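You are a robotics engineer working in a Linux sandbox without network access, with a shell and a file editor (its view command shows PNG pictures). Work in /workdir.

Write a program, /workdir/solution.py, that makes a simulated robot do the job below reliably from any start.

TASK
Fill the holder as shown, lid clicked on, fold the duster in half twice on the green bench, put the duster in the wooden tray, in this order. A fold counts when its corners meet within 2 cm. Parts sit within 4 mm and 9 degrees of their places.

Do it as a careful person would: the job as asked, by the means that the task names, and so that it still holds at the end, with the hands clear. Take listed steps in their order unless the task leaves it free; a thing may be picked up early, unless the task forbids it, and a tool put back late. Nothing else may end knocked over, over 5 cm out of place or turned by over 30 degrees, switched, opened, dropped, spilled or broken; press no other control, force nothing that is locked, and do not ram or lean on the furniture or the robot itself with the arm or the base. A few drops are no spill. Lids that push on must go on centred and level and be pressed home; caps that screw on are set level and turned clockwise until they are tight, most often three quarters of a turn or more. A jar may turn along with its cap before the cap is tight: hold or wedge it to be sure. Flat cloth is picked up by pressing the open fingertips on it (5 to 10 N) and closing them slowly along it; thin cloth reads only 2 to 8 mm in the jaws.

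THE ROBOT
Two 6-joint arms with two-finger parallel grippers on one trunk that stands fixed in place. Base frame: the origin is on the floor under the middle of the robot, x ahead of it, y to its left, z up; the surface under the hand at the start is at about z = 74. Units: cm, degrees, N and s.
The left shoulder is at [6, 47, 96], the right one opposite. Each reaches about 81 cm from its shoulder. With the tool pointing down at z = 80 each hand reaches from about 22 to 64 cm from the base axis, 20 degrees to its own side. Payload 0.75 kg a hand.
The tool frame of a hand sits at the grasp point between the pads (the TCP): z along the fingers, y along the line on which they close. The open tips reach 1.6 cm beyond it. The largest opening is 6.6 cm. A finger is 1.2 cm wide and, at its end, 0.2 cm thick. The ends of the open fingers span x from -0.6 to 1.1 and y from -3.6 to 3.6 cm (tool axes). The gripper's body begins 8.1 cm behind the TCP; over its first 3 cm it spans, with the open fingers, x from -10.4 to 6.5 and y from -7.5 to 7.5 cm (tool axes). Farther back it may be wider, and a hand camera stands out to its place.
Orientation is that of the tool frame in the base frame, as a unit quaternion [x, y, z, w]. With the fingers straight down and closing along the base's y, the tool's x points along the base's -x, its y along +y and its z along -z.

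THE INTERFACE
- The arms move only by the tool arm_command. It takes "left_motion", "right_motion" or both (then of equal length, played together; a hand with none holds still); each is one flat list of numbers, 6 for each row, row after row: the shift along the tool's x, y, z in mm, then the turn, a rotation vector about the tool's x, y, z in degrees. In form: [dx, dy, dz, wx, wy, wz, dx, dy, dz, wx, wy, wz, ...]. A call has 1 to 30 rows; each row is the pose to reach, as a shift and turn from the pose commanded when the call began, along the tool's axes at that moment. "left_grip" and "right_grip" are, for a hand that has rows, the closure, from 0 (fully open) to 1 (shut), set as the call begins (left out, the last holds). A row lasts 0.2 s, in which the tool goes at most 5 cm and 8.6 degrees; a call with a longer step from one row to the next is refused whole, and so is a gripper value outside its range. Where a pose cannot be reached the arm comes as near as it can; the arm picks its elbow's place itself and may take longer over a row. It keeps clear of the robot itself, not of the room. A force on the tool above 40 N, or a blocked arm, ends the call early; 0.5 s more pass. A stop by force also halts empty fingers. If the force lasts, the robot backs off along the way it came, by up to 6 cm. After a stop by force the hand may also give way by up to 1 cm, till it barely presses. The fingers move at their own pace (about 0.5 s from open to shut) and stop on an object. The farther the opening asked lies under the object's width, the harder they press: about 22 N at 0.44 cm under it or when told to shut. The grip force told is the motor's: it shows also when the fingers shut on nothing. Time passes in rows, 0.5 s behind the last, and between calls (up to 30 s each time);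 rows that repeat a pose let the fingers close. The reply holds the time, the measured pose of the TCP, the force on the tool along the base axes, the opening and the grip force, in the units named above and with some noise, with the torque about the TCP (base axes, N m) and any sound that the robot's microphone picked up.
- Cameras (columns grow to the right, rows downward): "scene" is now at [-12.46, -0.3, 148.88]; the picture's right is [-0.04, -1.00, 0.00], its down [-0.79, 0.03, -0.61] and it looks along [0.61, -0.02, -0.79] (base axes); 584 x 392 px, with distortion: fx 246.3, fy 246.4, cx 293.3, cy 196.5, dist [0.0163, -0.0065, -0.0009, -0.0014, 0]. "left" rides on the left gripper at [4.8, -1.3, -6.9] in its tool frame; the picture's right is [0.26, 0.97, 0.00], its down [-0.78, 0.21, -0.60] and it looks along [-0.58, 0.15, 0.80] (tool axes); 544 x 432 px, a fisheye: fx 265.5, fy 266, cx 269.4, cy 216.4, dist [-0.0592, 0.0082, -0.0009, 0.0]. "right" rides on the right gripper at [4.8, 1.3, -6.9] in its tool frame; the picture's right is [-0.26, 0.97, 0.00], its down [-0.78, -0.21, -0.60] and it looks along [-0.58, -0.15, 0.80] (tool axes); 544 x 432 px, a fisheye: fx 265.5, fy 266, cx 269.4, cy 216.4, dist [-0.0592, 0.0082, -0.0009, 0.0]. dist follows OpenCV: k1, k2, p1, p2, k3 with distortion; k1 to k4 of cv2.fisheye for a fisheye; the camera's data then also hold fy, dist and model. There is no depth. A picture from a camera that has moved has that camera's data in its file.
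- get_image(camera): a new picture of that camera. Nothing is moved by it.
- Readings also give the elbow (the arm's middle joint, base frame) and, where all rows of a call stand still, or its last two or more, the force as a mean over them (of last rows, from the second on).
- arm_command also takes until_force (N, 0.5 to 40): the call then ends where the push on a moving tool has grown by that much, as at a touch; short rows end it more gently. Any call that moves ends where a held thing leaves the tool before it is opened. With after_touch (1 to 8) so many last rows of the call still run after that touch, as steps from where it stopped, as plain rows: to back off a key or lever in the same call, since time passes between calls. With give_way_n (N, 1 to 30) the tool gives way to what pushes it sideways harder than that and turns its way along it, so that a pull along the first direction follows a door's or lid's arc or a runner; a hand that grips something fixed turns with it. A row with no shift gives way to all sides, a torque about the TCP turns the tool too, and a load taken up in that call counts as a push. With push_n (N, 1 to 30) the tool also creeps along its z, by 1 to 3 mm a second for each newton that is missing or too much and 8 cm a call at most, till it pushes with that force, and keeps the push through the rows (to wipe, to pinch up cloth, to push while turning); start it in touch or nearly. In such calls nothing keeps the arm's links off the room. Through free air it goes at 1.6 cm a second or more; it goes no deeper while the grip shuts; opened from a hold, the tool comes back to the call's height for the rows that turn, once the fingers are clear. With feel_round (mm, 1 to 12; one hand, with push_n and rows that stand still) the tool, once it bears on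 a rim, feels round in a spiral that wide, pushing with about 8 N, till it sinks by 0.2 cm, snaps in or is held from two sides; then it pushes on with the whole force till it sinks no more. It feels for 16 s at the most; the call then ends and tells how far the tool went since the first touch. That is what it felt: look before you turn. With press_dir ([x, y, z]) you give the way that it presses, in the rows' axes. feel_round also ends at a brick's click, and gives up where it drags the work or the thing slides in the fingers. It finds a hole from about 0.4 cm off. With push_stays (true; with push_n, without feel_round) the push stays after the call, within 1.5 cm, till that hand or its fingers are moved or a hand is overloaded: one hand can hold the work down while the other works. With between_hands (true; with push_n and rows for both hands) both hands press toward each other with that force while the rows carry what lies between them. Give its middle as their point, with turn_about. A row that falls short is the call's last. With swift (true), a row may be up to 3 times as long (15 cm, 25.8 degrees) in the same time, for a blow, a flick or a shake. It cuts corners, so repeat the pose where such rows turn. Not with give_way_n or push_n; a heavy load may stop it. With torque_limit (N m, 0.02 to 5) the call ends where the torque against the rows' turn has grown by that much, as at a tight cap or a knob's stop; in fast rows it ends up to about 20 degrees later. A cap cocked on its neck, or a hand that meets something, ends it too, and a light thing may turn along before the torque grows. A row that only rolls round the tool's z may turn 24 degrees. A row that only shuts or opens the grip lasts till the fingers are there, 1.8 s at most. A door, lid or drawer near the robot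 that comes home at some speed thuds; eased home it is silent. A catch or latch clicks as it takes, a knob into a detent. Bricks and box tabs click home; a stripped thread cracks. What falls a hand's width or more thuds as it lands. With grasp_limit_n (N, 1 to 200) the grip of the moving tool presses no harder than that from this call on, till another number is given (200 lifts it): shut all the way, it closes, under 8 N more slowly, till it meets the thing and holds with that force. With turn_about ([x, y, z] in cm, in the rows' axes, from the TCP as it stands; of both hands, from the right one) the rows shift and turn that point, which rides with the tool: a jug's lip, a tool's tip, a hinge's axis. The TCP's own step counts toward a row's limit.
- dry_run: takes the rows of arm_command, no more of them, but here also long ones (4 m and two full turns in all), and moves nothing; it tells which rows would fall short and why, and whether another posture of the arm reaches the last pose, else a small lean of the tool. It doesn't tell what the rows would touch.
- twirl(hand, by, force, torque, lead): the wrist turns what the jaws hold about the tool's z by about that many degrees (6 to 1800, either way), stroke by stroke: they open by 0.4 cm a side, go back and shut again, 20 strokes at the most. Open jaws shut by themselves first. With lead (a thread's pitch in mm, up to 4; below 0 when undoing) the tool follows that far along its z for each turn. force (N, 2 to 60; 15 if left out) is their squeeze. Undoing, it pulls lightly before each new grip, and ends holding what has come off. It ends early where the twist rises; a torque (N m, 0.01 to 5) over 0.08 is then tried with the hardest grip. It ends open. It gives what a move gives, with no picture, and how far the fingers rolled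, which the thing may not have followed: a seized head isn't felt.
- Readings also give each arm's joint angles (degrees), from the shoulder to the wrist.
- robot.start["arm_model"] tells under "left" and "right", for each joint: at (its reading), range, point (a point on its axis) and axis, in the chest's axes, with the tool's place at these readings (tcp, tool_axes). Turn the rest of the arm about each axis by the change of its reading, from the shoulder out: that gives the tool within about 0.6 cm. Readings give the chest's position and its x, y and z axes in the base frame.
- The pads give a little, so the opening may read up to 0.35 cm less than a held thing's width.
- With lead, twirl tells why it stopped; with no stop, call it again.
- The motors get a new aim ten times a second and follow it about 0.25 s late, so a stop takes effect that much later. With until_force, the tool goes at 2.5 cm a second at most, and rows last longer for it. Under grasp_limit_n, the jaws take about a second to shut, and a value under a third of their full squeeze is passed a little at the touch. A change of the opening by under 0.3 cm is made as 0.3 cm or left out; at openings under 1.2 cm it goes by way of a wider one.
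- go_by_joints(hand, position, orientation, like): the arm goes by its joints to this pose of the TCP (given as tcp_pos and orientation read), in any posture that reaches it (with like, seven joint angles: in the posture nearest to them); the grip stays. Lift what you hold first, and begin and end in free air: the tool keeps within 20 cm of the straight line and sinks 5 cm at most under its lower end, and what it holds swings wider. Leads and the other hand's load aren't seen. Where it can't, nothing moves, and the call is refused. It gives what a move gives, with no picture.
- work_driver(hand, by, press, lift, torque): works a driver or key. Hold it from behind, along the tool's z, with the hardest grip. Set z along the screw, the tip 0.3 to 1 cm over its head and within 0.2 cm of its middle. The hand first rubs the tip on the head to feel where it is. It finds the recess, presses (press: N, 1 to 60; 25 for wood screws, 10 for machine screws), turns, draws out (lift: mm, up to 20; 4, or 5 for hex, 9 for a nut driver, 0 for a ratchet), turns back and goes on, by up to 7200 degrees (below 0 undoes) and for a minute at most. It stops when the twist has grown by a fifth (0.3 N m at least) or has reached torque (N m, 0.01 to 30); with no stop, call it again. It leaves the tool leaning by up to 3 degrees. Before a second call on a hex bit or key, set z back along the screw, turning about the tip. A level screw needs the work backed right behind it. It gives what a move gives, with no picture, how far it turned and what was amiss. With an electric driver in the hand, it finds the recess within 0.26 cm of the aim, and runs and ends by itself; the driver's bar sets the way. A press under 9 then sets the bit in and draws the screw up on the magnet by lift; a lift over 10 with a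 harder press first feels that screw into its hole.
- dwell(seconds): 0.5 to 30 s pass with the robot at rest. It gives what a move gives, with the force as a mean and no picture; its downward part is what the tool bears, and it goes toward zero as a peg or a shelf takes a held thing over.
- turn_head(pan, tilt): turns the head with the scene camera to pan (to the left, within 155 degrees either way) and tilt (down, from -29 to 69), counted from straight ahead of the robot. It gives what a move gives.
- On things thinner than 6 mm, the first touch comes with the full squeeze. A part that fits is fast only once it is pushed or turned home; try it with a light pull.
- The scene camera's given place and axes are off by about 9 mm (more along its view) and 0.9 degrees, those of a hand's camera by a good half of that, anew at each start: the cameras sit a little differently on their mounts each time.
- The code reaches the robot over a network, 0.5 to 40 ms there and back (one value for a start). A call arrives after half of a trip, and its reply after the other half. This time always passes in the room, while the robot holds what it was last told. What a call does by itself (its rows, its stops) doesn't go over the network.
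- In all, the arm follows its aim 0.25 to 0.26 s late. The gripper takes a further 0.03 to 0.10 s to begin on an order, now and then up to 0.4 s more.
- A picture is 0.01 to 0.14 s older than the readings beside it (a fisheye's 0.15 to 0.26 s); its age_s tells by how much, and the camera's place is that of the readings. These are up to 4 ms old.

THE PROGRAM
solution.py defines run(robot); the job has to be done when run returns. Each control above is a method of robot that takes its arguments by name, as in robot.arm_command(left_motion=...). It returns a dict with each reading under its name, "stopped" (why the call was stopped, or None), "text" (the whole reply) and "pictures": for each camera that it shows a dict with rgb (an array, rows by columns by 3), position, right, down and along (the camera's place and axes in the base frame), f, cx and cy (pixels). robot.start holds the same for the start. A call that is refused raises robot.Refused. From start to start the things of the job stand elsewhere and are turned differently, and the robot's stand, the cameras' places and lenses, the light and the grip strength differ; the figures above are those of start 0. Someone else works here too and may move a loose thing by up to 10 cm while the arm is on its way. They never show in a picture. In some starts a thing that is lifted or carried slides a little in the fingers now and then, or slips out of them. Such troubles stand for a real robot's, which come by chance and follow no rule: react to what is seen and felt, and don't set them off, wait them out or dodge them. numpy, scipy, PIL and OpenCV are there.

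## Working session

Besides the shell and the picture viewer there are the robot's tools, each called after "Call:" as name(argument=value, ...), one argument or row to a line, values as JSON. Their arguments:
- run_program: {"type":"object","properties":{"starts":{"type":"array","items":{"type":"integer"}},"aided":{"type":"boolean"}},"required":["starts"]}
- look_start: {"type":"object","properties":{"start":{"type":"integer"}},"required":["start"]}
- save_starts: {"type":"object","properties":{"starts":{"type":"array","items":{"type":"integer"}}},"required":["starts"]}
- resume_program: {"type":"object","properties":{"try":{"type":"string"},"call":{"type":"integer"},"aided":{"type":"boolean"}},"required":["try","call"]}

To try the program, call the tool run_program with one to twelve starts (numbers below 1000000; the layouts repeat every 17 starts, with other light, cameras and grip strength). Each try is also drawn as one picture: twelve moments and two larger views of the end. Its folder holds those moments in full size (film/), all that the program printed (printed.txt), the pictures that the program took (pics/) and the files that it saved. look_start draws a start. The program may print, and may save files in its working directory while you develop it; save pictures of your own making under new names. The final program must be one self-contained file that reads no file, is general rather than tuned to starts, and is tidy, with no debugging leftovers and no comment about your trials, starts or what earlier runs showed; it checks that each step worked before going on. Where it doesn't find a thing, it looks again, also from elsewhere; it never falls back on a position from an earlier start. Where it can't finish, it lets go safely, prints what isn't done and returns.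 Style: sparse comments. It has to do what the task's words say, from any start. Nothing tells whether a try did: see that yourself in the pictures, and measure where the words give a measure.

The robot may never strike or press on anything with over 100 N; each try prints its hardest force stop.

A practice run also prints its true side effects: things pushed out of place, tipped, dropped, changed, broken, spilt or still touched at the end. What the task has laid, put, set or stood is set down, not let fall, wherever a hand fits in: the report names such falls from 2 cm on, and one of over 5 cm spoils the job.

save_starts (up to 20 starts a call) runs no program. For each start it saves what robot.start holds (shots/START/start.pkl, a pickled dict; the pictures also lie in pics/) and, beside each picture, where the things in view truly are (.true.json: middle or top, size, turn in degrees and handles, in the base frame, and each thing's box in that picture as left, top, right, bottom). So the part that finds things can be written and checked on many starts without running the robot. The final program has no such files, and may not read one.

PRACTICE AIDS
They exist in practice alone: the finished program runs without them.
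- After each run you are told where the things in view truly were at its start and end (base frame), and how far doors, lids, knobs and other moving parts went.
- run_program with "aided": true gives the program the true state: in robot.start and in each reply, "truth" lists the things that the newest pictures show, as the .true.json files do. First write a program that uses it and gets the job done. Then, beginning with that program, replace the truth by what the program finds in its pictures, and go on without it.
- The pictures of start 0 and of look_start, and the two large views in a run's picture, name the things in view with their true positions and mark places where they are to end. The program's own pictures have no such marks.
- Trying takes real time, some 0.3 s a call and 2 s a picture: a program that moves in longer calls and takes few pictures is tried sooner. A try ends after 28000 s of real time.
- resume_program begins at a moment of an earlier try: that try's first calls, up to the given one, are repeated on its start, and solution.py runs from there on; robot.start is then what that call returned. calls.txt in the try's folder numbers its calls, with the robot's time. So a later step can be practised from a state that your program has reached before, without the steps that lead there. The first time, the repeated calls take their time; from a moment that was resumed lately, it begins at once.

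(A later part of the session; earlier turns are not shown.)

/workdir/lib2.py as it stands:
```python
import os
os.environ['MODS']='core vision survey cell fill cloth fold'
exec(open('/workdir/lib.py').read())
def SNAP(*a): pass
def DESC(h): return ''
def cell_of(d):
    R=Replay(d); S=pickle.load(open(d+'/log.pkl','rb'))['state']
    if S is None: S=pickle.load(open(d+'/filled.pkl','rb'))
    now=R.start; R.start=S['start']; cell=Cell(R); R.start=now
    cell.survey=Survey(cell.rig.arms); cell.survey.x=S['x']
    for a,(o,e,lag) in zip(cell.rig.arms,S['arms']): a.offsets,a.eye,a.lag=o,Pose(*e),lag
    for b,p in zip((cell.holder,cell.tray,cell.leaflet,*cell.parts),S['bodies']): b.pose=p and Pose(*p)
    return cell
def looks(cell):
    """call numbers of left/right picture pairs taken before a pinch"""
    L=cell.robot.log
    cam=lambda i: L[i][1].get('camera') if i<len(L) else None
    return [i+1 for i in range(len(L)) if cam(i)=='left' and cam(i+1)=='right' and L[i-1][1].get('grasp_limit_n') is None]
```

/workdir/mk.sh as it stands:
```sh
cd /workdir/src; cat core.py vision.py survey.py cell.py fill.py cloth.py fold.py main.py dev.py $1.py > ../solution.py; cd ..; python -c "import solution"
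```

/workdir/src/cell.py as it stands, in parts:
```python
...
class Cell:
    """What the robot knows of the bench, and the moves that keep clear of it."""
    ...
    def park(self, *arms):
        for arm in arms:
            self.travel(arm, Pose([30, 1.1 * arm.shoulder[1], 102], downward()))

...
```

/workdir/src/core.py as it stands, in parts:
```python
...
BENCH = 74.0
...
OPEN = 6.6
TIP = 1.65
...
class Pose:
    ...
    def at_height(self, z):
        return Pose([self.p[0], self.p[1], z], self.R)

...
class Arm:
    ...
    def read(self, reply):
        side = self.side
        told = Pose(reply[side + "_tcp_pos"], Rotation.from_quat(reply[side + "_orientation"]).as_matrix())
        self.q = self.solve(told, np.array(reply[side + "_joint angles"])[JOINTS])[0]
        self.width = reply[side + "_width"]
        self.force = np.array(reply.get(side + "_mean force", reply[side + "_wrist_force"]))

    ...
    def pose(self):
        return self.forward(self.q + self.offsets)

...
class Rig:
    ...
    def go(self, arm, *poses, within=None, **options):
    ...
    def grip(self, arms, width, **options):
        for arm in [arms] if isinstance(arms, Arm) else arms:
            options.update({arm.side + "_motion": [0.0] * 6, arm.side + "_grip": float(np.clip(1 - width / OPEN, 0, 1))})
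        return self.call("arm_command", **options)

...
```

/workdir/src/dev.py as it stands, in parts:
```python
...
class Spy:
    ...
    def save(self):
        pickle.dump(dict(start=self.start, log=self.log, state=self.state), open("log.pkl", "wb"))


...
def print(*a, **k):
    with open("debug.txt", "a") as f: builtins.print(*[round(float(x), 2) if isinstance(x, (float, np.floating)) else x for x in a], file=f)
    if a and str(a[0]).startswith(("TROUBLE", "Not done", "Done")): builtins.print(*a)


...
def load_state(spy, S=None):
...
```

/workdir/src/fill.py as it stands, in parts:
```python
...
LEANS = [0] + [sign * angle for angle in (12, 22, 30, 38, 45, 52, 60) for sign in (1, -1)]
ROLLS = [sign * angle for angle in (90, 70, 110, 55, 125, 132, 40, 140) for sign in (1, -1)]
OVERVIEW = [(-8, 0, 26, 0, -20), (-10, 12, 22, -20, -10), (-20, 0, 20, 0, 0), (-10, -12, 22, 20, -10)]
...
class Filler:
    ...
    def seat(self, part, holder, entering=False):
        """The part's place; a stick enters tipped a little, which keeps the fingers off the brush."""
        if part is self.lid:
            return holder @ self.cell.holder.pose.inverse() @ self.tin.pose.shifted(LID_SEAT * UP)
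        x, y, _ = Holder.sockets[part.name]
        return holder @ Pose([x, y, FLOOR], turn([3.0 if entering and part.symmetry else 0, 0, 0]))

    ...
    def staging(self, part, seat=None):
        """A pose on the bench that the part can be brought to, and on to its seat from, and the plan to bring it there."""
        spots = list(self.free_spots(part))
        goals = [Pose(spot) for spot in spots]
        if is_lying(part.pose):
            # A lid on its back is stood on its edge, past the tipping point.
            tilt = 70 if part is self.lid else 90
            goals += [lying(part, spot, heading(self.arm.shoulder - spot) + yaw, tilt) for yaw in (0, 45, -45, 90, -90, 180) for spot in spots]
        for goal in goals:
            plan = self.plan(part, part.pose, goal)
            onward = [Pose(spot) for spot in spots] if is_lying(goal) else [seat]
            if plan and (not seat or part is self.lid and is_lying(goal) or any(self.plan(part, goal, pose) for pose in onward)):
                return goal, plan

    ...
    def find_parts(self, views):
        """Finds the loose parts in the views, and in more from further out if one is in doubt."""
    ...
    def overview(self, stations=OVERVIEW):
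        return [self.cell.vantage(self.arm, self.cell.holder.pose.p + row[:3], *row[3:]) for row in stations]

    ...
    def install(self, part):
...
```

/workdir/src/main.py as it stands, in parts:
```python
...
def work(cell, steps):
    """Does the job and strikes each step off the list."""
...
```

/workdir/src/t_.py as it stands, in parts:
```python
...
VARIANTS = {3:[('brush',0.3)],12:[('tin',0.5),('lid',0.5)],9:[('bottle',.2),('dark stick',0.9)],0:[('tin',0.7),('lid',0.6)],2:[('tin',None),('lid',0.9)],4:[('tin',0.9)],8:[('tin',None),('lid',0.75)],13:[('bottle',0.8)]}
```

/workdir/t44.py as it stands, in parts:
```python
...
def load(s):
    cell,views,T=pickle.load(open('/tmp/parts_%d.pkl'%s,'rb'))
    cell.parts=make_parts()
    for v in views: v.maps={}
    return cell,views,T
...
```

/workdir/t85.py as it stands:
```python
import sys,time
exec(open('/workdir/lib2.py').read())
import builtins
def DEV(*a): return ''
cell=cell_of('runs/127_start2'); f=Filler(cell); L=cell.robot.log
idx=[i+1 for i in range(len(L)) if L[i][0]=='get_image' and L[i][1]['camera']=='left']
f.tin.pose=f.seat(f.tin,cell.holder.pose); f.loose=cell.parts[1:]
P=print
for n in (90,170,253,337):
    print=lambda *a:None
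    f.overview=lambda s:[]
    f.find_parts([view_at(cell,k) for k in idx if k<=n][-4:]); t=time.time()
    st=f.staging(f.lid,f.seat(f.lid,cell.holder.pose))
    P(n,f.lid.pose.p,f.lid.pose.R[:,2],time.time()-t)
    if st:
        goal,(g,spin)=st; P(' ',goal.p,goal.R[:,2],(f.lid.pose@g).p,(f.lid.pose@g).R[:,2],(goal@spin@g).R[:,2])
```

```bash
cd /workdir; sed -i 's/(90, 70, 110, 55, 125, 132, 40, 140)/(90, 70, 110, 55, 125, 45, 135)/; s/(0, 45, -45, 90, -90, 180) for spot/(0, 45, -45, 90, -90) for spot/' src/fill.py; python t85.py
cat > src/t_res.py <<'E'


def run(robot):
    spy = Spy(robot); t0 = time.time()
    try:
        n, done, todo = VARIANTS
        S = pickle.load(open("/workdir/cal/%d.pkl" % n, "rb")); S["bodies"][3:] = [None] * 6
        cell = load_state(spy, S)
        f = Filler(cell); P = {p.name: p for p in cell.parts}
        for k in done: P[k].pose = f.seat(P[k], cell.holder.pose)
        f.loose = [P[k] for k in todo] + [p for p in cell.parts if p.name not in todo + done]
        f.find_parts(f.overview())
        for name in todo:
            f.install(f.loose[0]); f.loose.pop(0)
        f.overview()
    except Trouble as e:
        print("TROUBLE", e)
    finally:
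        print('time', time.time() - t0)
        spy.save()
E
cat > mr.sh <<'E'
cd /workdir; (cat src/t_res.py; echo "VARIANTS = $1") > src/t_.py; sh mk.sh t_
E
sh mr.sh "(2,['tin'],['lid'])"; grep -n "^ *\(8[0-9]\|9[01]\)\b" runs/127_start2/calls.txt | cut -c1-120 | head -5
```

```text
90 [47.52 39.7  75.43] [ 0.  0. -1.] 3.705935001373291
  [35.57 11.6  76.68] [0.71 0.61 0.34] [48.36 40.41 75.31] [-0.54 -0.45 -0.71] [ 0.69  0.59 -0.42]
170 [39.94 33.56 75.21] [-0. -0. -1.] 3.3355672359466553
  [55.98 49.67 76.68] [ 0.04 -0.94  0.34] [39.1  34.26 75.48] [ 0.54 -0.45 -0.71] [ 0.04 -0.91 -0.42]
253 [56.18 50.72 75.13] [ 0.  0. -1.] 3.0069739818573
337 [35.97 11.95 75.2 ] [-0.  0. -1.] 4.98591685295105
  [55.98 49.67 76.68] [ 0.04 -0.94  0.34] [37.05 12.14 75.47] [-0.7  -0.12 -0.71] [ 0.04 -0.91 -0.42]
80:80 143.9 s arm_command
81:81 145.4 s arm_command
82:82 146.1 s arm_command
83:83 150.9 s arm_command
84:84 150.9 s get_image
```

Call:
resume_program(
  try="127_start2",
  call=82,
  aided=true,
)

```text
start 2: the program ran to its end; ended at 323 s after 86 calls; force stops 0; side effects: none; picture: runs/128_start2/film.png
truly, at the start (base frame, cm): polish tin middle [53.2, 21.0, 76.1], turned 99.0 degrees; lemon oil bottle middle [38.3, 22.6, 78.7], turned 89.0 degrees; round wax brush middle [40.6, 45.1, 79.6], turned -74.0 degrees; pale filler stick middle [47.9, 21.5, 77.1], turned 169.0 degrees; dark filler stick middle [48.9, 38.5, 77.1], turned 12.0 degrees; red lid middle [37.9, 31.0, 74.6], turned 60.0 degrees; duster middle [56.7, -9.5, 74.0], its own corners [[38.9, 8.1, 74.1], [39.5, -26.3, 74.1], [73.6, -26.3, 74.1], [73.1, 8.0, 74.1]], 100% lying open; green bench top [70.0, -8.0, 74.0], turned -90.0 degrees; wooden tray top [47.2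, -46.2, 74.5], turned -80.0 degrees
truly, at the end (base frame, cm): polish tin middle [60.1, 33.5, 77.1], turned 169.0 degrees; lemon oil bottle middle [38.3, 22.6, 78.7], turned 89.0 degrees; round wax brush middle [40.6, 45.1, 79.6], turned -74.0 degrees; pale filler stick middle [47.9, 21.5, 77.1], turned 169.0 degrees; dark filler stick middle [49.5, 42.4, 74.8], turned 1.0 degrees; red lid middle [60.1, 33.5, 78.8], turned 176.0 degrees; duster middle [56.7, -9.5, 74.0], its own corners [[38.9, 8.1, 74.1], [39.5, -26.3, 74.1], [73.6, -26.3, 74.1], [73.1, 8.0, 74.1]], 100% lying open; green bench top [70.0, -8.0, 74.0], turned -90.0 degrees; wooden tray top [47.2, -46.2, 74.5], turned -80.0 degrees; wooden tray middle [47.2, -46.2, 75.5], turned -80.0 degrees; leaflet middle [85.9, 28.8, 87.3], turned -77.0 degrees
```

```bash
cd /workdir; cut -c1-150 runs/128_start2/debug.txt | grep -v "refine [bdpt]\|  off \|  plan "; cat src/fold.py
```

```text
  seated lid 0.57 -0.8 [-0.01 -0.09 -0.8 ] [ 0.37 -0.16] #8 true [-12.7   5.7   1. ] tilt 158
  refine lid 0.86 0.5 269 [47.58 39.57 74.43] 0.0
  rim 0.39
lid # 8
  staging lid [35.57 11.6  76.68] [0.71 0.61 0.34]
  refine lid 0.84 0.74 57 [47.21 39.29 75.68] [ 0.  0. -1.]
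  refine lid 0.84 0.56 59 [47.33 39.22 75.69] [ 0.  0. -1.]
  refine lid 0.83 0.68 47 [47.43 39.33 75.71] [ 0. -0. -1.]
  width 5.59 held [ 0.92 -0.04  0.66]
    refit 0.53 0.81 43
  measure 0.53 held [ 0.93 -0.02  0.66] [ 6.75 -2.85] #24 true [-12.8   5.7   2.2] tilt 159
  carry [np.float64(83.2), np.float64(82.9), np.float64(84.5), np.float64(82.8), np.float64(84.4), np.float64(83.1), np.float64(83.4)] [ 4.  5.  5.  4
  carry [np.float64(83.2), np.float64(82.9), np.float64(84.5), np.float64(82.8), np.float64(84.4), np.float64(83.1), np.float64(83.4)] [ 4.  4.  4.  3
  measure 0.65 held [ 0.93 -0.02  0.66] [40.43 35.05] #27 true [-24.3 -21.5   3.9] tilt 58
   #32 "stopped in row 10 (left hand): touch 
  SETBACK the lid is not placed so that the hand can take it # 34 6.57
  seated lid 0.5 -0.81 [-0.17 -0.09 -0.64] [-0.86 -1.1 ] #45 true [-27.2 -22.8   0. ] tilt 0
  refine lid 0.81 0.7 317 [32.99 10.79 74.14] 0.0
  rim 0.01
lid # 45
  refine lid 0.85 0.96 56 [32.98 10.63 74.51] 0.0
  refine lid 0.82 0.78 72 [32.99 10.49 74.25] 0.0
  refine lid 0.79 0.89 79 [33.15 10.58 73.99] 0.0
  width 5.64 held [0.24 0.13 2.04]
    refit 0.68 0.84 70
  measure 0.68 held [0.25 0.05 2.  ] [0.37 0.35] #60 true [-27.2 -22.9   1.5] tilt 0
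  carry [np.float64(81.5), np.float64(83.5), np.float64(80.2), np.float64(84.0), np.float64(80.5), np.float64(83.5), np.float64(80.5)] [2. 1. 1. 1. 1.
  measure 0.90 held [0.25 0.05 2.  ] [1.45 0.47] #63 true [-0.4  0.   6.2] tilt 2
  measure 0.83 held [0.25 0.05 2.  ] [-0.25  0.33] #65 true [ 0.1 -0.1  5.7] tilt 0
   #66 "stopped in row 9 (left hand): touch 
   #67 'stopped in row 5 (left hand): it sank and bears again, or is held from two sides 
  felt [ 0.1  -0.12 -0.02] [-1.97  0.41  4.71]
    refit 0.24 0.71 66
  measure 0.24 held [0.35 0.05 1.73] [ 0.49 -1.97] #68 true [ 0.2 -0.1  4.4] tilt 1
  seated lid 0.77 0.73 [ 0.14 -0.16  0.29] [0.95 2.07] #71 true [ 0.1 -0.1  4.4] tilt 0
   #76 "stopped in row 11 (left hand): touch 
   #77 {'heard': 'snap'} snap
  pushed 14 [-6.29  1.56 10.73] [ 0.4  -0.08  0.2 ] #77 true [ 0.2 -0.1  4.2] tilt 1
time 160.21


PINCH = 4.5
INSET = 2.35
LOOKOUT = Pose(-10.5 * UP)
SLANTS = (0, -6, 5, 10, -10, 18, -18, 25, -25, 32, -32, 38, -38, 44, -44)
NEAREST = 21.5
SCOOP, BITE, LOW = 4.5, 2.2, 0.15
TILT = 28
HIGH = 7
V = dict(far=2.35, lean=15, past=0.9, ls=0.15, rs=0.3, heel=0.42, wide=5.5, t1=30)


def crease_between(left, right):
    """The frame of a fold line: midway between the spots, its y toward the left hand's."""
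    return standing(*(left + right)[:2] / 2, heading(left - right) - 90)


def pinch_spots(edges, first=3.0, second=3.0):
    a, b = (edge.mean(0) for edge in edges)
    return np.array([a + first * unit(b - a), b + second * unit(a - b)])


def extents(corners):
    """The outline's length ahead and across."""
    sides = np.linalg.norm(corners - np.roll(corners, 1, 0), axis=1)
    return sides[::2].mean(), sides[1::2].mean()


class Folder:
    """Folds by pinching the fold line at both ends, lifting till the halves hang together and laying them down."""

    def __init__(self, cell):
        self.cell, self.rig = cell, cell.rig
        self.left, self.right = self.arms = cell.rig.arms
        self.hand, self.fist = hand_points(PINCH), hand_points(0.5)
        self.side = self.brink = self.view = self.outline = None
        self.overreaches = 0

    # ------------------------------------------------------------ planning

    def is_free(self, frame, xs, ys):
        """Whether this rectangle lies on the bench, clear of what stands there."""
        spots = frame(lattice(xs, ys, [0.0], 1.0))
        bench = sample(self.view.likeness("green yellow straw"), self.view.project(spots))
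        near = spots[:, 0] < spots[:, 0].min() + 4
        return (bench[near] > 0.3).mean() > 0.97 and self.cell.clearance([Pose(1.5 * UP)], spots) > 0.8

    def workable(self, arm, tools, frames, *without):
        """Those of the tool poses, given in the frames, that the arm can keep through all of them."""
        body = self.hand[self.hand[:, 2] < -6]
        for tool in tools:
            poses = [frames[0] @ tool @ LOOKOUT] + [frame @ tool for frame in frames]
            hands = [self.hand] * 2 + [self.fist] * (len(poses) - 3) + [self.hand]
            if min(pose(body)[:, 2].min() for pose in poses) > BENCH + 1.3 and arm.spans(poses) and arm.keeps_to(poses) and \
                    all(self.cell.clearance([pose], hand, *without) > 1.3 for pose, hand in zip(poses, hands)):
                yield tool

    def has_gap(self):
        """Whether the duster can hang between the robot and the bench."""
        return self.brink - 1.5 > NEAREST

    def stations(self, crease, landing):
        """The frames that the fold line passes from the bench up and round, and those on its way down."""
        drop = self.side / 2 - 2
        # The hem is drawn over the bench's edge, or else swept along the bench, so that all layers lie flat.
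        x, z = (self.brink - 2.5, drop - 5) if self.has_gap() else (NEAREST, drop + 0.8)
        start, end = np.array([x - landing.p[0], 0, z]), np.array([drop - 2, 0, 4.0])
        down = [landing @ Pose(start + (end - start) * (t, 0, t ** 1.8)) for t in np.linspace(0, 1, 5)]
        over = down[0].at_height(BENCH + drop + 2.8)
        top = crease.shifted(4 * unit((over.p - crease.p) * (1, 1, 0))).at_height(over.p[2])
        return [crease, crease.shifted(6 * UP)] + [top.toward(over, share) for share in np.linspace(0, 1, 5)], down

    def plan_hands(self, spots, frames, layered=False):
        """Tool poses at two spots that keep the hands within reach and clear of each other through the frames."""
        axes = [[downward(side * yaw, lean) for lean in SLANTS for side in (1, -1)] for yaw in (-90, 90)]
        if layered:
            axes[0] = [downward(-90, lean) for lean in (V['lean'], 20, 25)]
        options = [self.workable(arm, [fingertips(spot, R) for R in choices], frames)
                   for arm, spot, choices in zip(self.arms, frames[0].inverse()(spots), axes)]
        firsts = [next(choices, None) for choices in options]
        if not all(firsts):
            return None
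        options = [[first, *itertools.islice(choices, 8)] for first, choices in zip(firsts, options)]
        for ranks in sorted(itertools.product(*(range(len(choices)) for choices in options)), key=lambda r: (layered * r[0], sum(r))):
            pair = [choices[rank] for choices, rank in zip(options, ranks)]
            clouds = [[(tool @ back)(self.hand) for tool in pair] for back in (Pose(), LOOKOUT)]
            if all(cKDTree(a).query(b, distance_upper_bound=3.0)[0].min() > 1.9 for a, b in clouds):
                return {arm: frames[0] @ tool for arm, tool in zip(self.arms, pair)}

    def plan_fold(self, spots, landing, layered=False):
        return self.plan_hands(spots, sum(self.stations(crease_between(*spots), landing), []), layered)

    def plan_second(self, near, far):
        """The landing and the hands for a strip with these long edges."""
        spots, quarter = pinch_spots([near, far], 1.2, INSET), self.side / 4
        if self.plan_hands(spots, [crease_between(*spots)], True):
            for landing in (standing(x, y) for x in max(29.8, self.brink + 1.9) + np.arange(0, 6, 1.5) for y in (-8, -10.5, -5, -13, -2)):
                if self.is_free(landing, (-1, 2 * quarter + 1), (-quarter - 1, quarter + 1)):
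                    hands = self.plan_fold(spots, landing, True)
                    if hands and self.plan_tow(landing @ Pose((quarter + 0.3) * AHEAD), quarter, [TILT]):
                        return landing, hands

    def landings(self):
        """Places for the first fold that leave the second one within reach."""
        half = self.side / 2
        places = sorted(itertools.product(np.arange(28.6, 38, 0.75), np.arange(-11.5, 2, 0.75)), key=lambda p: np.hypot(p[0] - 30.9, p[1] + 5.5))
        for spare, landing in itertools.product((1.0, 0.5, 0.0), [standing(*place) for place in places]):
            # The strip never lands quite where it is meant to.
            slips = spare * np.array([[1, 1, 0], [-0.5, 0, 0]])
            if self.is_free(landing, (-0.8 - spare, half + 1), np.array([-1, 1]) * (half - 0.5 + spare)) and \
                    all(self.plan_second(*(landing([[dx, half, 0], [dx, -half, 0]]) + slip for dx in (0.5, half))) for slip in slips):
                yield landing

    def shifts(self, corners):
        """The moves by which the duster could be drawn over the bench, the shortest first."""
        if not self.overreaches:
            yield 0 * AHEAD
        for shift in (turn([0, 0, way]) @ AHEAD * far for far in (3, 6, 9, 12) for way in (180, 155, 205, 135, 225, 90, -90, 0)):
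            moved = corners + shift
            border = np.linspace(moved, np.roll(moved, 1, 0), 20).reshape(-1, 3)
            if self.cell.clearance([Pose(3 * UP)], border) > 0.5 and self.is_free(standing(*moved[:2].mean(0)[:2]), (1, 3), (-5, 5)):
                yield shift

    def plan_first(self, corners):
        """How far the duster must be drawn in first, the landing and the hands."""
        landings = list(itertools.islice(self.landings(), 2))
        for shift, landing in itertools.product(self.shifts(corners), landings):
            hands = self.plan_fold(pinch_spots([corners[[0, 3]], corners[[1, 2]]]) + shift, landing)
            if hands:
                return shift, landing, hands
        raise Trouble("the duster lies where the hands can't fold it")

    def tow_paths(self, packet, spot):
        """Ways into the tray for a packet that is drawn by this spot and follows like a trailer."""
        tray, t = self.cell.tray, np.linspace(0, 1, 25)[:, None]
        axle = Pose(-0.16 * (self.side / 2) ** 2 / spot[0] * AHEAD)
        start = packet @ axle
        goals = [tray.pose @ standing(0, 0, yaw, 0) @ standing(V['past'], -1.0, 5, 0) @ axle for yaw in range(0, 360, 90)]
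        course = tray.pose.p - packet.p if np.linalg.norm(tray.pose.p - packet.p) > 12 else start.R[:, 0]
        for goal in sorted(goals, key=lambda goal: -goal.R[:, 0] @ course)[:2]:
            bend = min(8.0, 0.3 * np.linalg.norm(goal.p - start.p))
            knots = np.array([start.p, start.p + bend * start.R[:, 0], goal.p - bend * goal.R[:, 0], goal.p])
            curve = np.hstack([(1 - t) ** 3, 3 * t * (1 - t) ** 2, 3 * t * t * (1 - t), t ** 3]) @ knots
            ways = np.hstack([(1 - t) ** 2, 2 * t * (1 - t), t * t]) @ np.diff(knots, axis=0)
            frames = [standing(*p[:2], heading(way)) @ axle.inverse() @ Pose(spot) for p, way in zip(curve, ways)]
            outside = np.minimum.accumulate([tray.depth_outside(tray.pose.inverse()(frame.p + 1.5 * UP)) for frame in frames])
            rises = np.minimum(np.interp(outside, [1, 8], [HIGH, 1.2]), np.interp(np.linalg.norm(curve - goal.p, axis=1), [0, 7], [1.5, HIGH]))
            yield [frame.shifted(rise * UP) for frame, rise in zip(frames, rises)]

    def plan_tow(self, packet, front, tilts=(TILT, 20)):
        """The tool's poses to look from, to grip the last fold line at and to draw the packet into the tray."""
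        tray, spot = self.cell.tray, np.array([front - BITE, -0.3, 0])
        for tilt, path, lean in itertools.product(tilts, self.tow_paths(packet, spot), (0, 10, 18, 25, 31, 36)):
            tipped = packet @ Pose(spot, turn([0, tilt, 0]))
            wide = tipped.shifted(LOW * UP + SCOOP / 2 * tipped.R[:, 0] * (1, 1, -1))
            # The hand leans to reach the packet and rights itself on the way.
            righted = [frame @ Pose(R=turn([min(1, i / 8) * min(0, 14 - lean), 0, 0])) for i, frame in enumerate(path)]
            frames = [packet @ Pose(spot), wide.shifted(3 * UP), wide, tipped] + righted
            for tool in self.workable(self.right, [fingertips(0, downward(90, lean))], frames, tray):
                poses = [frame @ tool for frame in frames]
                points = tray.pose.inverse()(np.concatenate([pose(hand_points(2.4)) for pose in poses]))
                if (np.abs(np.abs(points[points[:, 2] < tray.height + 0.6, :2]).max(1) - tray.half[0] + 0.35) > 1.0).all():
                    return poses[0] @ LOOKOUT, poses[3], poses[4:]

    # ------------------------------------------------------------ seeing

    def survey(self, pan=0):
        self.rig.call("turn_head", pan=pan, tilt=52)
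        self.view = self.cell.look()
        self.brink = self.brink or bench_edge(self.view)
        self.cell.review_tray(self.view)
        self.outline = Outline(self.view, self.cell.clutter())
        SNAP(self, "outline area %.0f ext %.1f %.1f" % (self.outline.area, *extents(self.outline.corners)), ())
        return self.outline

    def check_unmoved(self):
        if not Outline(self.cell.look(), self.cell.clutter()).lies_within(self.outline):
            raise Setback("the duster no longer lies where it lay")

    def find_rim(self, view, edge, inward, depth):
        """The frame on an edge midway between the borders on both sides, as they run at that depth."""
        outline, across = Outline(view, self.cell.clutter(), self.outline), np.cross(UP, inward)
        ends = [outline.crossing(edge.mean(0) + depth * inward, way) for way in (across, -across)]
        middles = [end - way * self.side / 2 for end, way in zip(ends, (across, -across)) if end is not None]
        if len(middles) == 2 and np.linalg.norm(middles[0] - middles[1]) > 2.5:
            middles = [min(middles, key=lambda middle: abs((middle - edge.mean(0)) @ across))]
        rim = outline.crossing(np.mean(middles, 0), -inward, 2.5) if middles else None
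        if rim is None or np.linalg.norm(rim - edge.mean(0)) > 3.5:
            raise Setback("the duster's edge is not where it should be")
        print("  rim", rim[:2], "ends", len(middles), np.ptp(np.array(middles) @ across))
        return standing(*rim[:2], heading(inward))

    def aim_at_layers(self, view, rim, tool):
        """The tool with its heel on the lower layer, which juts out, and its toe on the upper one."""
        lower, upper = layer_edges(view, rim, (-PINCH / 2, PINCH / 2))
        print("  band", lower, upper - lower)
        for less in (0, 3, 6, 9, 12):
            R = turn(less * rim.R[:, 1]) @ tool.R
            depths = np.maximum(upper - V['heel'] - 0.1, lower + 0.3)
            R = turn([0, 0, np.clip(np.degrees((depths[0] - depths[1]) / PINCH), -4, 4)]) @ R
            aim = Pose(rim(depths.mean() * AHEAD) - R @ HEEL, R)
            # The robot keeps off its own body by what its motors read.
            if off_trunk(self.left.forward(self.left.joint_path([aim])[0])(self.hand)) > 1.0:
                print("  less", less) if less else None
                return aim
        raise Setback("the duster lies too near to the robot")

    def is_lifted(self, rim):
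        """Whether the left hand's camera sees the bare bench under that part of the edge."""
        view = self.cell.look(self.left)
        tones = sample(view.tones, view.project(rim(lattice((0.4, 0.9), (-0.6, 0.6), [0.1], 0.15))))
        print("  lifted", (tones @ YELLOWNESS > 0.15).mean(), np.median(tones, 0))
        return (tones @ YELLOWNESS > 0.15).mean() < 0.7

    # ------------------------------------------------------------ handling

    def bear(self, arm, tool, force=7.0):
        """Sets both fingertips on the cloth evenly and presses with the shoulder and elbow, which keeps them level."""
        rig = self.rig
        rig.go(arm, tool.shifted(1.2 * UP), within=0.2)
        if arm.pose.gap(tool)[0] > 2.5:
            raise Setback(f"the {arm.side} hand can't get to the duster")
        goal, trim, extra = tool.shifted(0.2 * UP), np.zeros(6), 1.0
        for attempt in range(7):
            q = arm.joint_path([goal])[0]
            pose, axes, points = arm.chain(q)
            lever = -np.cross(axes, pose.p - points)[:, 2]
            slack = DEAD_BAND * np.clip(lever / 8, -1, 1)
            lifted = arm.joint_path([goal.shifted(0.3 * UP)], q)[0] - slack
            load = extra * (lever * force / STIFFNESS + slack)
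            rig.aim(arm, [lifted + trim] * (2 if attempt else 0) + [q + share * load + trim for share in (0.5, 0.8, 1, 1, 1)])
            tilt = np.degrees(np.arcsin(arm.pose.R[2, 1]))
            if 0.6 * force < arm.force[2] < 1.6 * force and abs(tilt) < 0.22:
                break
            goal = goal.at_height(arm.pose.p[2])
            extra += 0.2 * (int(arm.force[2] < 0.6 * force) - int(arm.force[2] > 1.6 * force))
            gain = np.cross(axes, tool.R[:, 1])[:, 2] * (0, 0, 0, 1, 1, 0)
            trim -= 0.8 * tilt * gain / (gain @ gain)
        print('   bear', attempt, arm.pose.p - tool.p, 'tilt', tilt, 'F', arm.force)

    def bear_on_layers(self, tool, short):
        """Bears on both layers with the left hand, its heel that far short of the upper one's edge."""
        arm = self.left
        for attempt in range(4):
            self.bear(arm, tool)
            heel = standing(*arm.pose(HEEL)[:2], heading(-arm.pose.R[:, 0]), arm.pose(HEEL)[2] - 0.1)
            lower, upper = np.array(layer_edges(self.cell.look(arm), heel @ Pose(-AHEAD), (-2, 2), 2.0)) - 1
            miss = upper.mean() - short
            print("  heel", lower, upper, heel.p[2] - BENCH)
            if attempt == 3 or abs(miss) < 0.12 + 0.03 * attempt or abs(miss) > 0.8 or lower.max() - miss > -0.3:
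                return tool
            tool = tool.shifted(miss * heel.R[:, 0])

    def hover(self, tools):
        """Brings the hands over the duster, the right one from its own side."""
        self.rig.grip(self.arms, PINCH)
        self.cell.travel(self.left, tools[self.left], floor=84)
        self.cell.travel(self.right, tools[self.right].shifted(-10 * LEFT), floor=84)
        self.rig.go(self.right, tools[self.right])

    def withdraw(self):
        for arm in self.arms:
            for shift in (8 * UP, 5 * UP + 3 * unit(arm.shoulder - arm.pose.p)):
                if arm.pose.p[2] < BENCH + 9:
                    with suppress(NoWay):
                        self.rig.go(arm, arm.pose.shifted(shift), step=1.5)
        with suppress(NoWay):
            self.rig.together({arm: [arm.pose.shifted(2 * UP + 7 * unit(arm.shoulder * LEFT))] for arm in self.arms})
        self.cell.park(*self.arms)

    def draw(self, corners, shift):
        """Slides the duster by pressing both hands on it behind its near edge."""
        inward, across = unit(corners[3] - corners[0]), unit(corners[0] - corners[1])
        shift = shift + unit(shift)
        for depth in (5, 7, 9, 11):
            spots = corners[:2].mean(0) + depth * inward + np.outer((10, -10), across)
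            frame = crease_between(*spots)
            hands = self.plan_hands(spots, [frame, frame.shifted(shift), frame.shifted(shift + 10 * UP), frame.shifted(8 * UP)])
            if hands:
                self.hover({arm: tool.shifted(8 * UP) for arm, tool in hands.items()})
                self.rig.together({arm: [tool.shifted(1.5 * UP)] for arm, tool in hands.items()})
                self.check_unmoved()
                for arm, tool in hands.items():
                    self.bear(arm, tool, 5.0)
                self.rig.together({arm: [arm.pose.shifted(shift * share - 0.4 * UP) for share in (0.1, 1)] for arm in self.arms},
                                  step=0.7, pressing=True)
                return
        raise Trouble("the duster can't be drawn within reach")

    def trailing(self, arm, frame, tool, tilt):
        """The tool in that frame, its fingers trailing by as much of tilt as the arm allows."""
        for angle in np.linspace(tilt, 0, 11):
            pose = frame @ Pose(R=turn([0, angle, 0])) @ tool
            if not angle or arm.spans([pose]) and arm.posture(pose) is not None and self.cell.clearance([pose], self.hand) > 1.3:
                return pose

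    def carry(self, hands, frames, tilts=None):
        tilts = np.zeros((len(frames), 2)) if tilts is None else tilts
        goals = {arm: [self.trailing(arm, frame, hands[arm], tilt) for frame, tilt in zip(frames, column)]
                 for arm, column in zip(self.arms, np.transpose(tilts))}
        reply = self.rig.together(goals)
        return not reply["stopped"] and all(arm.pose.gap(goals[arm][-1])[0] < 2 and arm.width > 0.08 for arm in self.arms)

    def pinch(self, edges, hands, layered):
        """Pinches the fold line at both ends and lifts it a little; gives its frame and the tools in that frame."""
        rig = self.rig
        self.hover({arm: tool @ LOOKOUT for arm, tool in hands.items()})
        inward = unit(edges[1].mean(0) - edges[0].mean(0))
        views = [self.cell.look(arm) for arm in self.arms]
        rims = [self.find_rim(*row) for row in zip(views, edges, (inward, -inward), (2.0, 6.5) if layered else (2.5, 2.5))]
        tools = {arm: fingertips(rim(INSET * AHEAD), hands[arm].R) for arm, rim in zip(self.arms, rims)}
        if layered:
            tools[self.left] = self.aim_at_layers(views[0], rims[0] @ Pose(V['ls'] * LEFT), hands[self.left])
            tools[self.right] = fingertips(rims[1]((V['far'], -V['rs'], 0)), hands[self.right].R)
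            rig.grip(self.left, V['wide'])
            rig.go(self.left, tools[self.left].shifted(8 * UP))
        rig.together({arm: [tool @ Pose(-2.5 * UP)] for arm, tool in tools.items()})
        self.check_unmoved()
        failed = self.arms
        for attempt in range(3):
            for arm in failed:
                if layered and arm is self.left:
                    tools[arm] = self.bear_on_layers(tools[arm], V['heel'] - 0.08 * attempt)
                else:
                    tools[arm] = tools[arm].shifted(rims[self.arms.index(arm)].R[:, 0] * (0, -0.3, 0.7)[attempt])
                    self.bear(arm, tools[arm], 7 + attempt)
            rig.grip(failed, 0, grasp_limit_n=30)
            SNAP(self, "pinched", ("left", "right") if layered else ())
            crease = crease_between(*(tool(FINGERTIP) for tool in tools.values()))
            hands = {arm: crease.inverse() @ tool for arm, tool in tools.items()}
            failed = [arm for arm in self.arms if arm.width < 0.08]
            if not failed:
                self.carry(hands, [crease.shifted(3 * UP)])
                failed = [arm for arm in self.arms if not 0.08 < arm.width < 0.6 or layered and arm is self.left and not self.is_lifted(rims[0])]
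            if not failed:
                return crease, hands
            print("  AGAIN", [arm.side for arm in failed], self.left.width, self.right.width)
            # Opening the fingers on the bench spreads the ridge out again.
            rig.together({arm: [tool.shifted(-0.3 * UP)] for arm, tool in tools.items()}, step=0.8, pressing=True)
            for arm in self.arms if attempt == 2 else failed:
                rig.grip(arm, V['wide'] if layered and arm is self.left else PINCH)
        raise Setback("the duster is not in both hands")

    def fold(self, edges, landing, hands, layered):
        crease, hands = self.pinch(edges, hands, layered)
        up, down = self.stations(crease, landing)
        tilts = np.outer([0.3, 0.7, 1, 1, 1], (V['t1'], V['t1']))
        if layered:
            # Trailing fingers bend the layers less, so that the upper ones don't run long.
            tilts = np.outer([0.3, 0.7, 1, 1, 1], (25, 15)) if self.has_gap() else np.linspace((45, 45), (25, 15), len(down))
        try:
            held = self.carry(hands, up[1:])
            SNAP(self, "hanging", ())
            # The pauses let the hem stop swinging.
            for frame, tilt in zip(down, tilts):
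                held &= self.carry(hands, [frame], [tilt])
        finally:
            if max(arm.pose.p[2] for arm in self.arms) > BENCH + 9:
                self.carry(hands, down[-1:])
            self.rig.grip(self.arms, 3.3)
        self.carry(hands, [down[-1] @ Pose((1, 0, 4))])
        if not held:
            raise Setback("the duster has slipped from a hand")

    def fold_first(self, corners):
        shift, landing, hands = self.plan_first(corners)
        print("plan", shift, landing.p, DESC(hands))
        if shift.any():
            self.draw(corners, shift)
        else:
            self.fold([corners[[0, 3]], corners[[1, 2]]], landing, hands, False)

    def fold_second(self, corners):
        for shift in self.shifts(corners):
            plan = self.plan_second(corners[:2] + shift, corners[2:] + shift)
            if plan:
                print("plan", shift, plan[0].p, DESC(plan[1]))
                return self.draw(corners, shift) if shift.any() else self.fold([corners[:2], corners[2:]], *plan, True)
        raise Trouble("the folded duster lies where the hands can't fold it again")

    def scoop(self, tool):
        """Slides one finger in under the fold while the other comes straight down, so that no layer is dragged."""
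        rig, arm = self.rig, self.right
        across = tool.R[:, 1] * (1, 1, -1) * -np.sign(tool.R[2, 1])
        grips = {width: tool.shifted(LOW * UP + width / 2 * across) for width in np.linspace(SCOOP, 1.4, 5)}
        rig.go(arm, grips[SCOOP].shifted(3 * UP))
        self.check_unmoved()
        rig.go(arm, grips.pop(SCOOP), step=1.0, within=0.15)
        for width, grip in grips.items():
            rig.go(arm, grip, right_grip=1 - width / OPEN)
        rig.grip(arm, 0, grasp_limit_n=30)

    def tow(self, packet):
        """Grips the packet by its last fold line, which is ahead in its frame, and draws it into the tray."""
        cell, rig, arm = self.cell, self.rig, self.right
        plan = self.plan_tow(packet, self.side / 4)
        if not plan:
            raise Trouble("the folded duster lies where the hand can't draw it into the tray")
        rig.grip(arm, SCOOP)
        cell.travel(arm, plan[0], floor=82)
        rim = Outline(cell.look(arm), cell.clutter(), self.outline, packet.p[2] + 1.0).crossing(packet.at_height(BENCH)(4.5 * AHEAD), packet.R[:, 0])
        if rim is None:
            raise Setback("the duster's fold line is not to be seen")
        lookout, grip, path = self.plan_tow(packet, packet.inverse()(rim)[0]) or plan
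        print("tow", packet.p, packet.inverse()(rim)[0], DESC({arm: lookout}), np.degrees(np.arcsin(grip.R[2, 1])))
        cell.travel(arm, lookout, floor=82)
        self.scoop(grip)
        SNAP(self, "gripped", ("right",))
        try:
            if arm.width < 0.08 or rig.go(arm, *path, step=2.0)["stopped"]:
                raise Setback("the folded duster is not in the hand")
            SNAP(self, "towed", ("right",))
        finally:
            rig.grip(arm, 2.4)

    # ------------------------------------------------------------ the steps

    def count_folds(self, outline):
        """How often the duster is folded, going by its outline."""
        shares = np.array(extents(outline.corners)) / self.side
        for folds, shape in enumerate(((1, 1), (0.5, 1), (0.5, 0.5))):
            if np.abs(shares / shape - 1).max() < 0.2 and outline.area > 0.8 * np.prod(shares * self.side):
                return folds
        raise Trouble("the duster lies rumpled")

    def fold_twice(self):
        self.side = max(extents(self.survey().corners)) + 0.2
        for _ in range(10):
            folds = self.count_folds(self.outline)
            if folds == 2:
                return
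            try:
                self.fold_second(self.outline.box()) if folds else self.fold_first(self.outline.corners)
                self.overreaches = 0
            except NoWay as setback:
                print("  SETBACK", setback)
                self.overreaches += 1
            except Setback as setback:
                print("  SETBACK", setback)
            self.withdraw()
            self.survey()
        raise Trouble("the duster can't be picked up")

    def stow(self):
        tray, yaw = self.cell.tray, 0.0
        for _ in range(4):
            corners = self.outline.corners
            inside = np.abs(tray.pose.inverse()(corners)[:, :2]).max()
            print("inside", inside, turn([0, 0, -yaw])[:2] @ (corners.mean(0) - tray.pose.p), wrap(heading(corners[3] + corners[2] - corners[0] - corners[1]) - heading(tray.pose.R[:, 0]), 90))
            if inside < tray.half[0] - 0.3:
                return
            sides = corners[[3, 2]] - corners[[0, 1]]
            yaw += wrap(heading(sides.sum(0) + np.cross(corners[0] + corners[3] - corners[1] - corners[2], UP)) - yaw, 90)
            try:
                self.tow(standing(*corners.mean(0)[:2], yaw))
                yaw = heading(self.right.pose.R[:, 1] * -1)
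            except Setback as setback:
                print("  SETBACK", setback)
            self.withdraw()
            self.survey(-25)
        raise Trouble("the duster does not lie inside the tray")
```

```bash
cd /workdir; python - <<'E'
def sub(f,a,b):
    s=open(f).read(); assert s.count(a)==1,(f,a,s.count(a)); open(f,'w').write(s.replace(a,b))
sub('src/core.py','''        self.width = reply[side + "_width"]
''','''        self.width, self.squeeze = reply[side + "_width"], reply[side + "_gripper_force"]
''')
s=open('src/main.py').read(); a=s.index('def run(robot)')
s=s[:a]+'''def give_up(cell):
    """Lowers what a hand still holds till it touches, lets go and draws the hands back."""
    rig = cell.rig
    for arm in rig.arms:
        with suppress(Trouble):
            if arm.squeeze > 5 and arm.width > 0.08:
                rig.go(arm, arm.pose.at_height(BENCH + TIP), step=0.5, until_force=6)
            rig.grip(arm, OPEN)
            cell.park(arm)


def run(robot):
    cell = Cell(robot)
    steps = ["filling the holder", "folding the duster", "putting the duster in the tray"]
    try:
        work(cell, steps)
    except (Trouble, ValueError) as trouble:
        print(f"Not done: {', '.join(steps)} ({trouble}).")
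        give_up(cell)
'''
open('src/main.py','w').write(s)
E
cat src/t_all.py; cat ld.py; python ld.py 122; python ld.py 123; cat src/x7.py
```

```text
def run(robot):
    spy = Spy(robot); t0 = time.time()
    try:
        cell = Cell(spy)
        views = prepare(cell)
        try: Filler(cell).fill(views)
        except Trouble as e: print("TROUBLE", e)
        cell.park(cell.rig.left)
        dump_state(cell, 'filled.pkl'); print('time', time.time() - t0)
        f = Folder(cell)
        f.fold_twice()
        dump_state(cell, 'f2.pkl')
        f.stow()
    except Trouble as e:
        print("TROUBLE", e)
    finally:
        print('time', time.time() - t0)
        spy.save()
import sys,glob,re,numpy as np
for a in sys.argv[1:]:
  rows=[]
  for d in sorted(glob.glob('/workdir/runs/%s_*'%a),key=lambda d:int(d.split('start')[1])):
    T=open(d+'/debug.txt').read().split('\n'); num=lambda l:[float(x) for x in re.findall(r'-?\d+\.?\d*',l)]
    v=re.sub(r"[{}' ]",'',T[0][2:]) if T[0].startswith('V') else ''
    heel=' '.join('%.2f'%np.mean(num(l)[2:4]) for l in T if ' heel' in l)
    res=[re.sub(r'.* c3 \S+ \S+ ','',l).replace('ALL ','=') for l in T if 'outline' in l and 'ALL' in l]
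    v+=' '+''.join(re.sub(r'.*\] \[|[ \]]','',l) for l in T[3:] if l.startswith('plan') and not re.search(r'\(-[89]\d',l))[-14:]
    bad=[l.strip()[:70] for l in T if 'SETBACK' in l or 'TROUBLE' in l]
    print(d.split('start')[1].ljust(3),v,'h',heel,'|',' | '.join(res),*bad[:3])
0    (0,15),(0,0) h 0.25 0.55 | x 0.2 2.3 0.1 y 0.1 0.4 0.6 =2.4 | x 0.2 1.8 0 y 0.3 0.3 0.2 =1.8
2    (2,20),(2,0) h 0.55 0.30 | x 0.3 0.8 0 y 1.4 1.3 0.2 =1.5 | x 0.8 0.4 0 y 1.3 0.8 -0.2 =1.7
3    (0,15),(0,0) h 1.15 0.40 | x 0.5 -1.6 -0.7 y 0.9 -1.1 0.4 =2.9 | x 0.3 -0.9 -0.2 y 1.2 -1.3 0.1 =2.7
4    (-1,15),(-1,0) h 0.30 | x 0.5 0.5 -0.1 y 1.1 0.6 0.5 =1.2 | x 0.3 0.9 0.1 y 1.2 0.1 0 =1.3
8    (0,20),(0,0) h 0.45 | x 0.4 0.1 -0.4 y 0.8 1.2 1.8 =1.8 | x 0.7 1.2 0 y 1.0 0.8 0.9 =1.5
9    (0,15),(0,-6) h 0.60 0.40 | x 1.0 -2.2 -3.4 y 1.1 0.1 0.5 =4.4 | x 1.3 -1.3 -3.1 y 1.1 0.8 0.7 =4.5
12   (1,15),(1,0) h 1.00 0.45 | x 1.0 1.1 0.3 y -0.3 2.0 2.2 =2.6 | x 0.8 1.5 0.3 y 0.2 2.3 2.0 =2.8
13   (0,20),(0,0) h 0.50 | x 0.2 -0.9 -0.5 y 0.6 -1.0 0.6 =2.0 | x 0 -0.2 -0.1 y 0.5 -1.4 -0.3 =1.9
34   (0,20),(0,5) h 0.35 | x 0.8 0.9 -0.1 y 0.1 -1.5 -1.4 =1.8 | x 0.5 0.3 -0.1 y 0 -1.3 -1.5 =1.7
36   (1,20),(1,0) h 0.55 0.45 | x 0.2 0.1 -0.2 y 0.3 2.7 2.7 =2.7 | x 0.2 0.5 0.3 y 0.7 1.8 1.8 =1.9
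38   (0,15),(0,0) h 0.40 | x 0.3 0.3 -0.2 y 0.6 0 -0.2 =1.0 | x 0.1 0.1 -0.2 y 0.6 -0.5 -0.6 =1.2
42   (0,15),(0,0) h 0.40 | x 0.2 -0.1 -0.2 y 0.7 0.8 1.3 =1.3 | x 0.2 1.4 -0.1 y 0.7 1.0 0.8 =1.7
0   stow:0 (0,20),(0,5) h 0.20 0.20 0.70 0.30 | x 0.2 0.5 0 y 0.4 -0.2 0.5 =0.9
3   stow:0 (1,15),(1,0) h 1.10 0.40 | x -1.3 -1.2 -2.4 y -0.2 -0.5 -1.5 =2.8
4   stow:0 (1,20),(1,0) h 0.25 0.40 | x 0.5 0.2 -0.1 y 0.5 -0.1 0.4 =0.7
8   stow:0 (0,15),(0,0) h 0.50 | x 0 -0.1 -0.3 y 0.5 -1.5 -0.8 =2.0
9   stow:0 (1,15),(1,0) h 0.45 | x 0.6 -0.3 -0.2 y 1.1 -0.7 0.3 =2.0
12  stow:0 (2,15),(2,0) h 0.35 | x 0.8 0.3 0.1 y 1.4 1.0 0.7 =1.6
13  stow:0 (0,20),(0,-6) h  |  TROUBLE the duster can't be drawn within reach
34  stow:0 (0,15),(0,0) h 0.30 | x 0.3 -0.1 -0.2 y 0.1 0.1 0.6 =0.7
38  stow:0 (1,20),(1,0) h 0.40 | x 0.2 0 -0.2 y 0.8 0 0.3 =0.9
42  stow:0 (2,20),(2,0) h 0.50 | x 0.1 0.2 -0.2 y 0.8 0.4 0.1 =0.8

def truth(f):
    d = f.cell.robot.truth['duster']; return np.array(d['own_corners']), np.array(d['centre'])

def tug(f, at=(3.3, -3.3), yaw=-45, wide=4.0, force=7.0, lift=0.8, move=None, arm='left', lean=0):
    cell, rig = f.cell, f.rig; arm = getattr(f, arm)
    C, mid = truth(f)
    miss = (C[[0, 2, 3]].max(0) / 2 + C[[0, 2, 3]].min(0) / 2 - C[1]) * (1, 1, 0) if move is None else np.r_[move, 0]
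    spot = C[1] * (1, 1, 0) + np.r_[at, BENCH + 0.3]
    tool = fingertips(spot, downward(yaw, lean))
    rig.grip(arm, wide)
    cell.travel(arm, tool @ LOOKOUT, floor=82); SNAP(f, 'look %s' % miss, (arm.side,))
    f.bear(arm, tool, force)
    rig.grip(arm, 0, grasp_limit_n=30); SNAP(f, 'pinched %s' % arm.width, (arm.side,))
    rig.go(arm, tool.shifted(lift * UP), step=0.5)
    rig.go(arm, tool.shifted(lift * UP + miss), tool.shifted(miss - 0.2 * UP), step=0.5, pressing=True); SNAP(f, 'moved', (arm.side,))
    rig.grip(arm, wide + 0.5)
    rig.go(arm, arm.pose.shifted(3 * UP), tool @ LOOKOUT); SNAP(f, 'off', (arm.side,))

def exp(f):
    f.survey()
    for a in ARGS: tug(f, **a)
```

```bash
cd /workdir; sh mk.sh t_all; python -c "import ast;ast.parse(open('solution.py').read())"; python -m pyflakes solution.py 2>/dev/null | head
```

```text
(no output)
```

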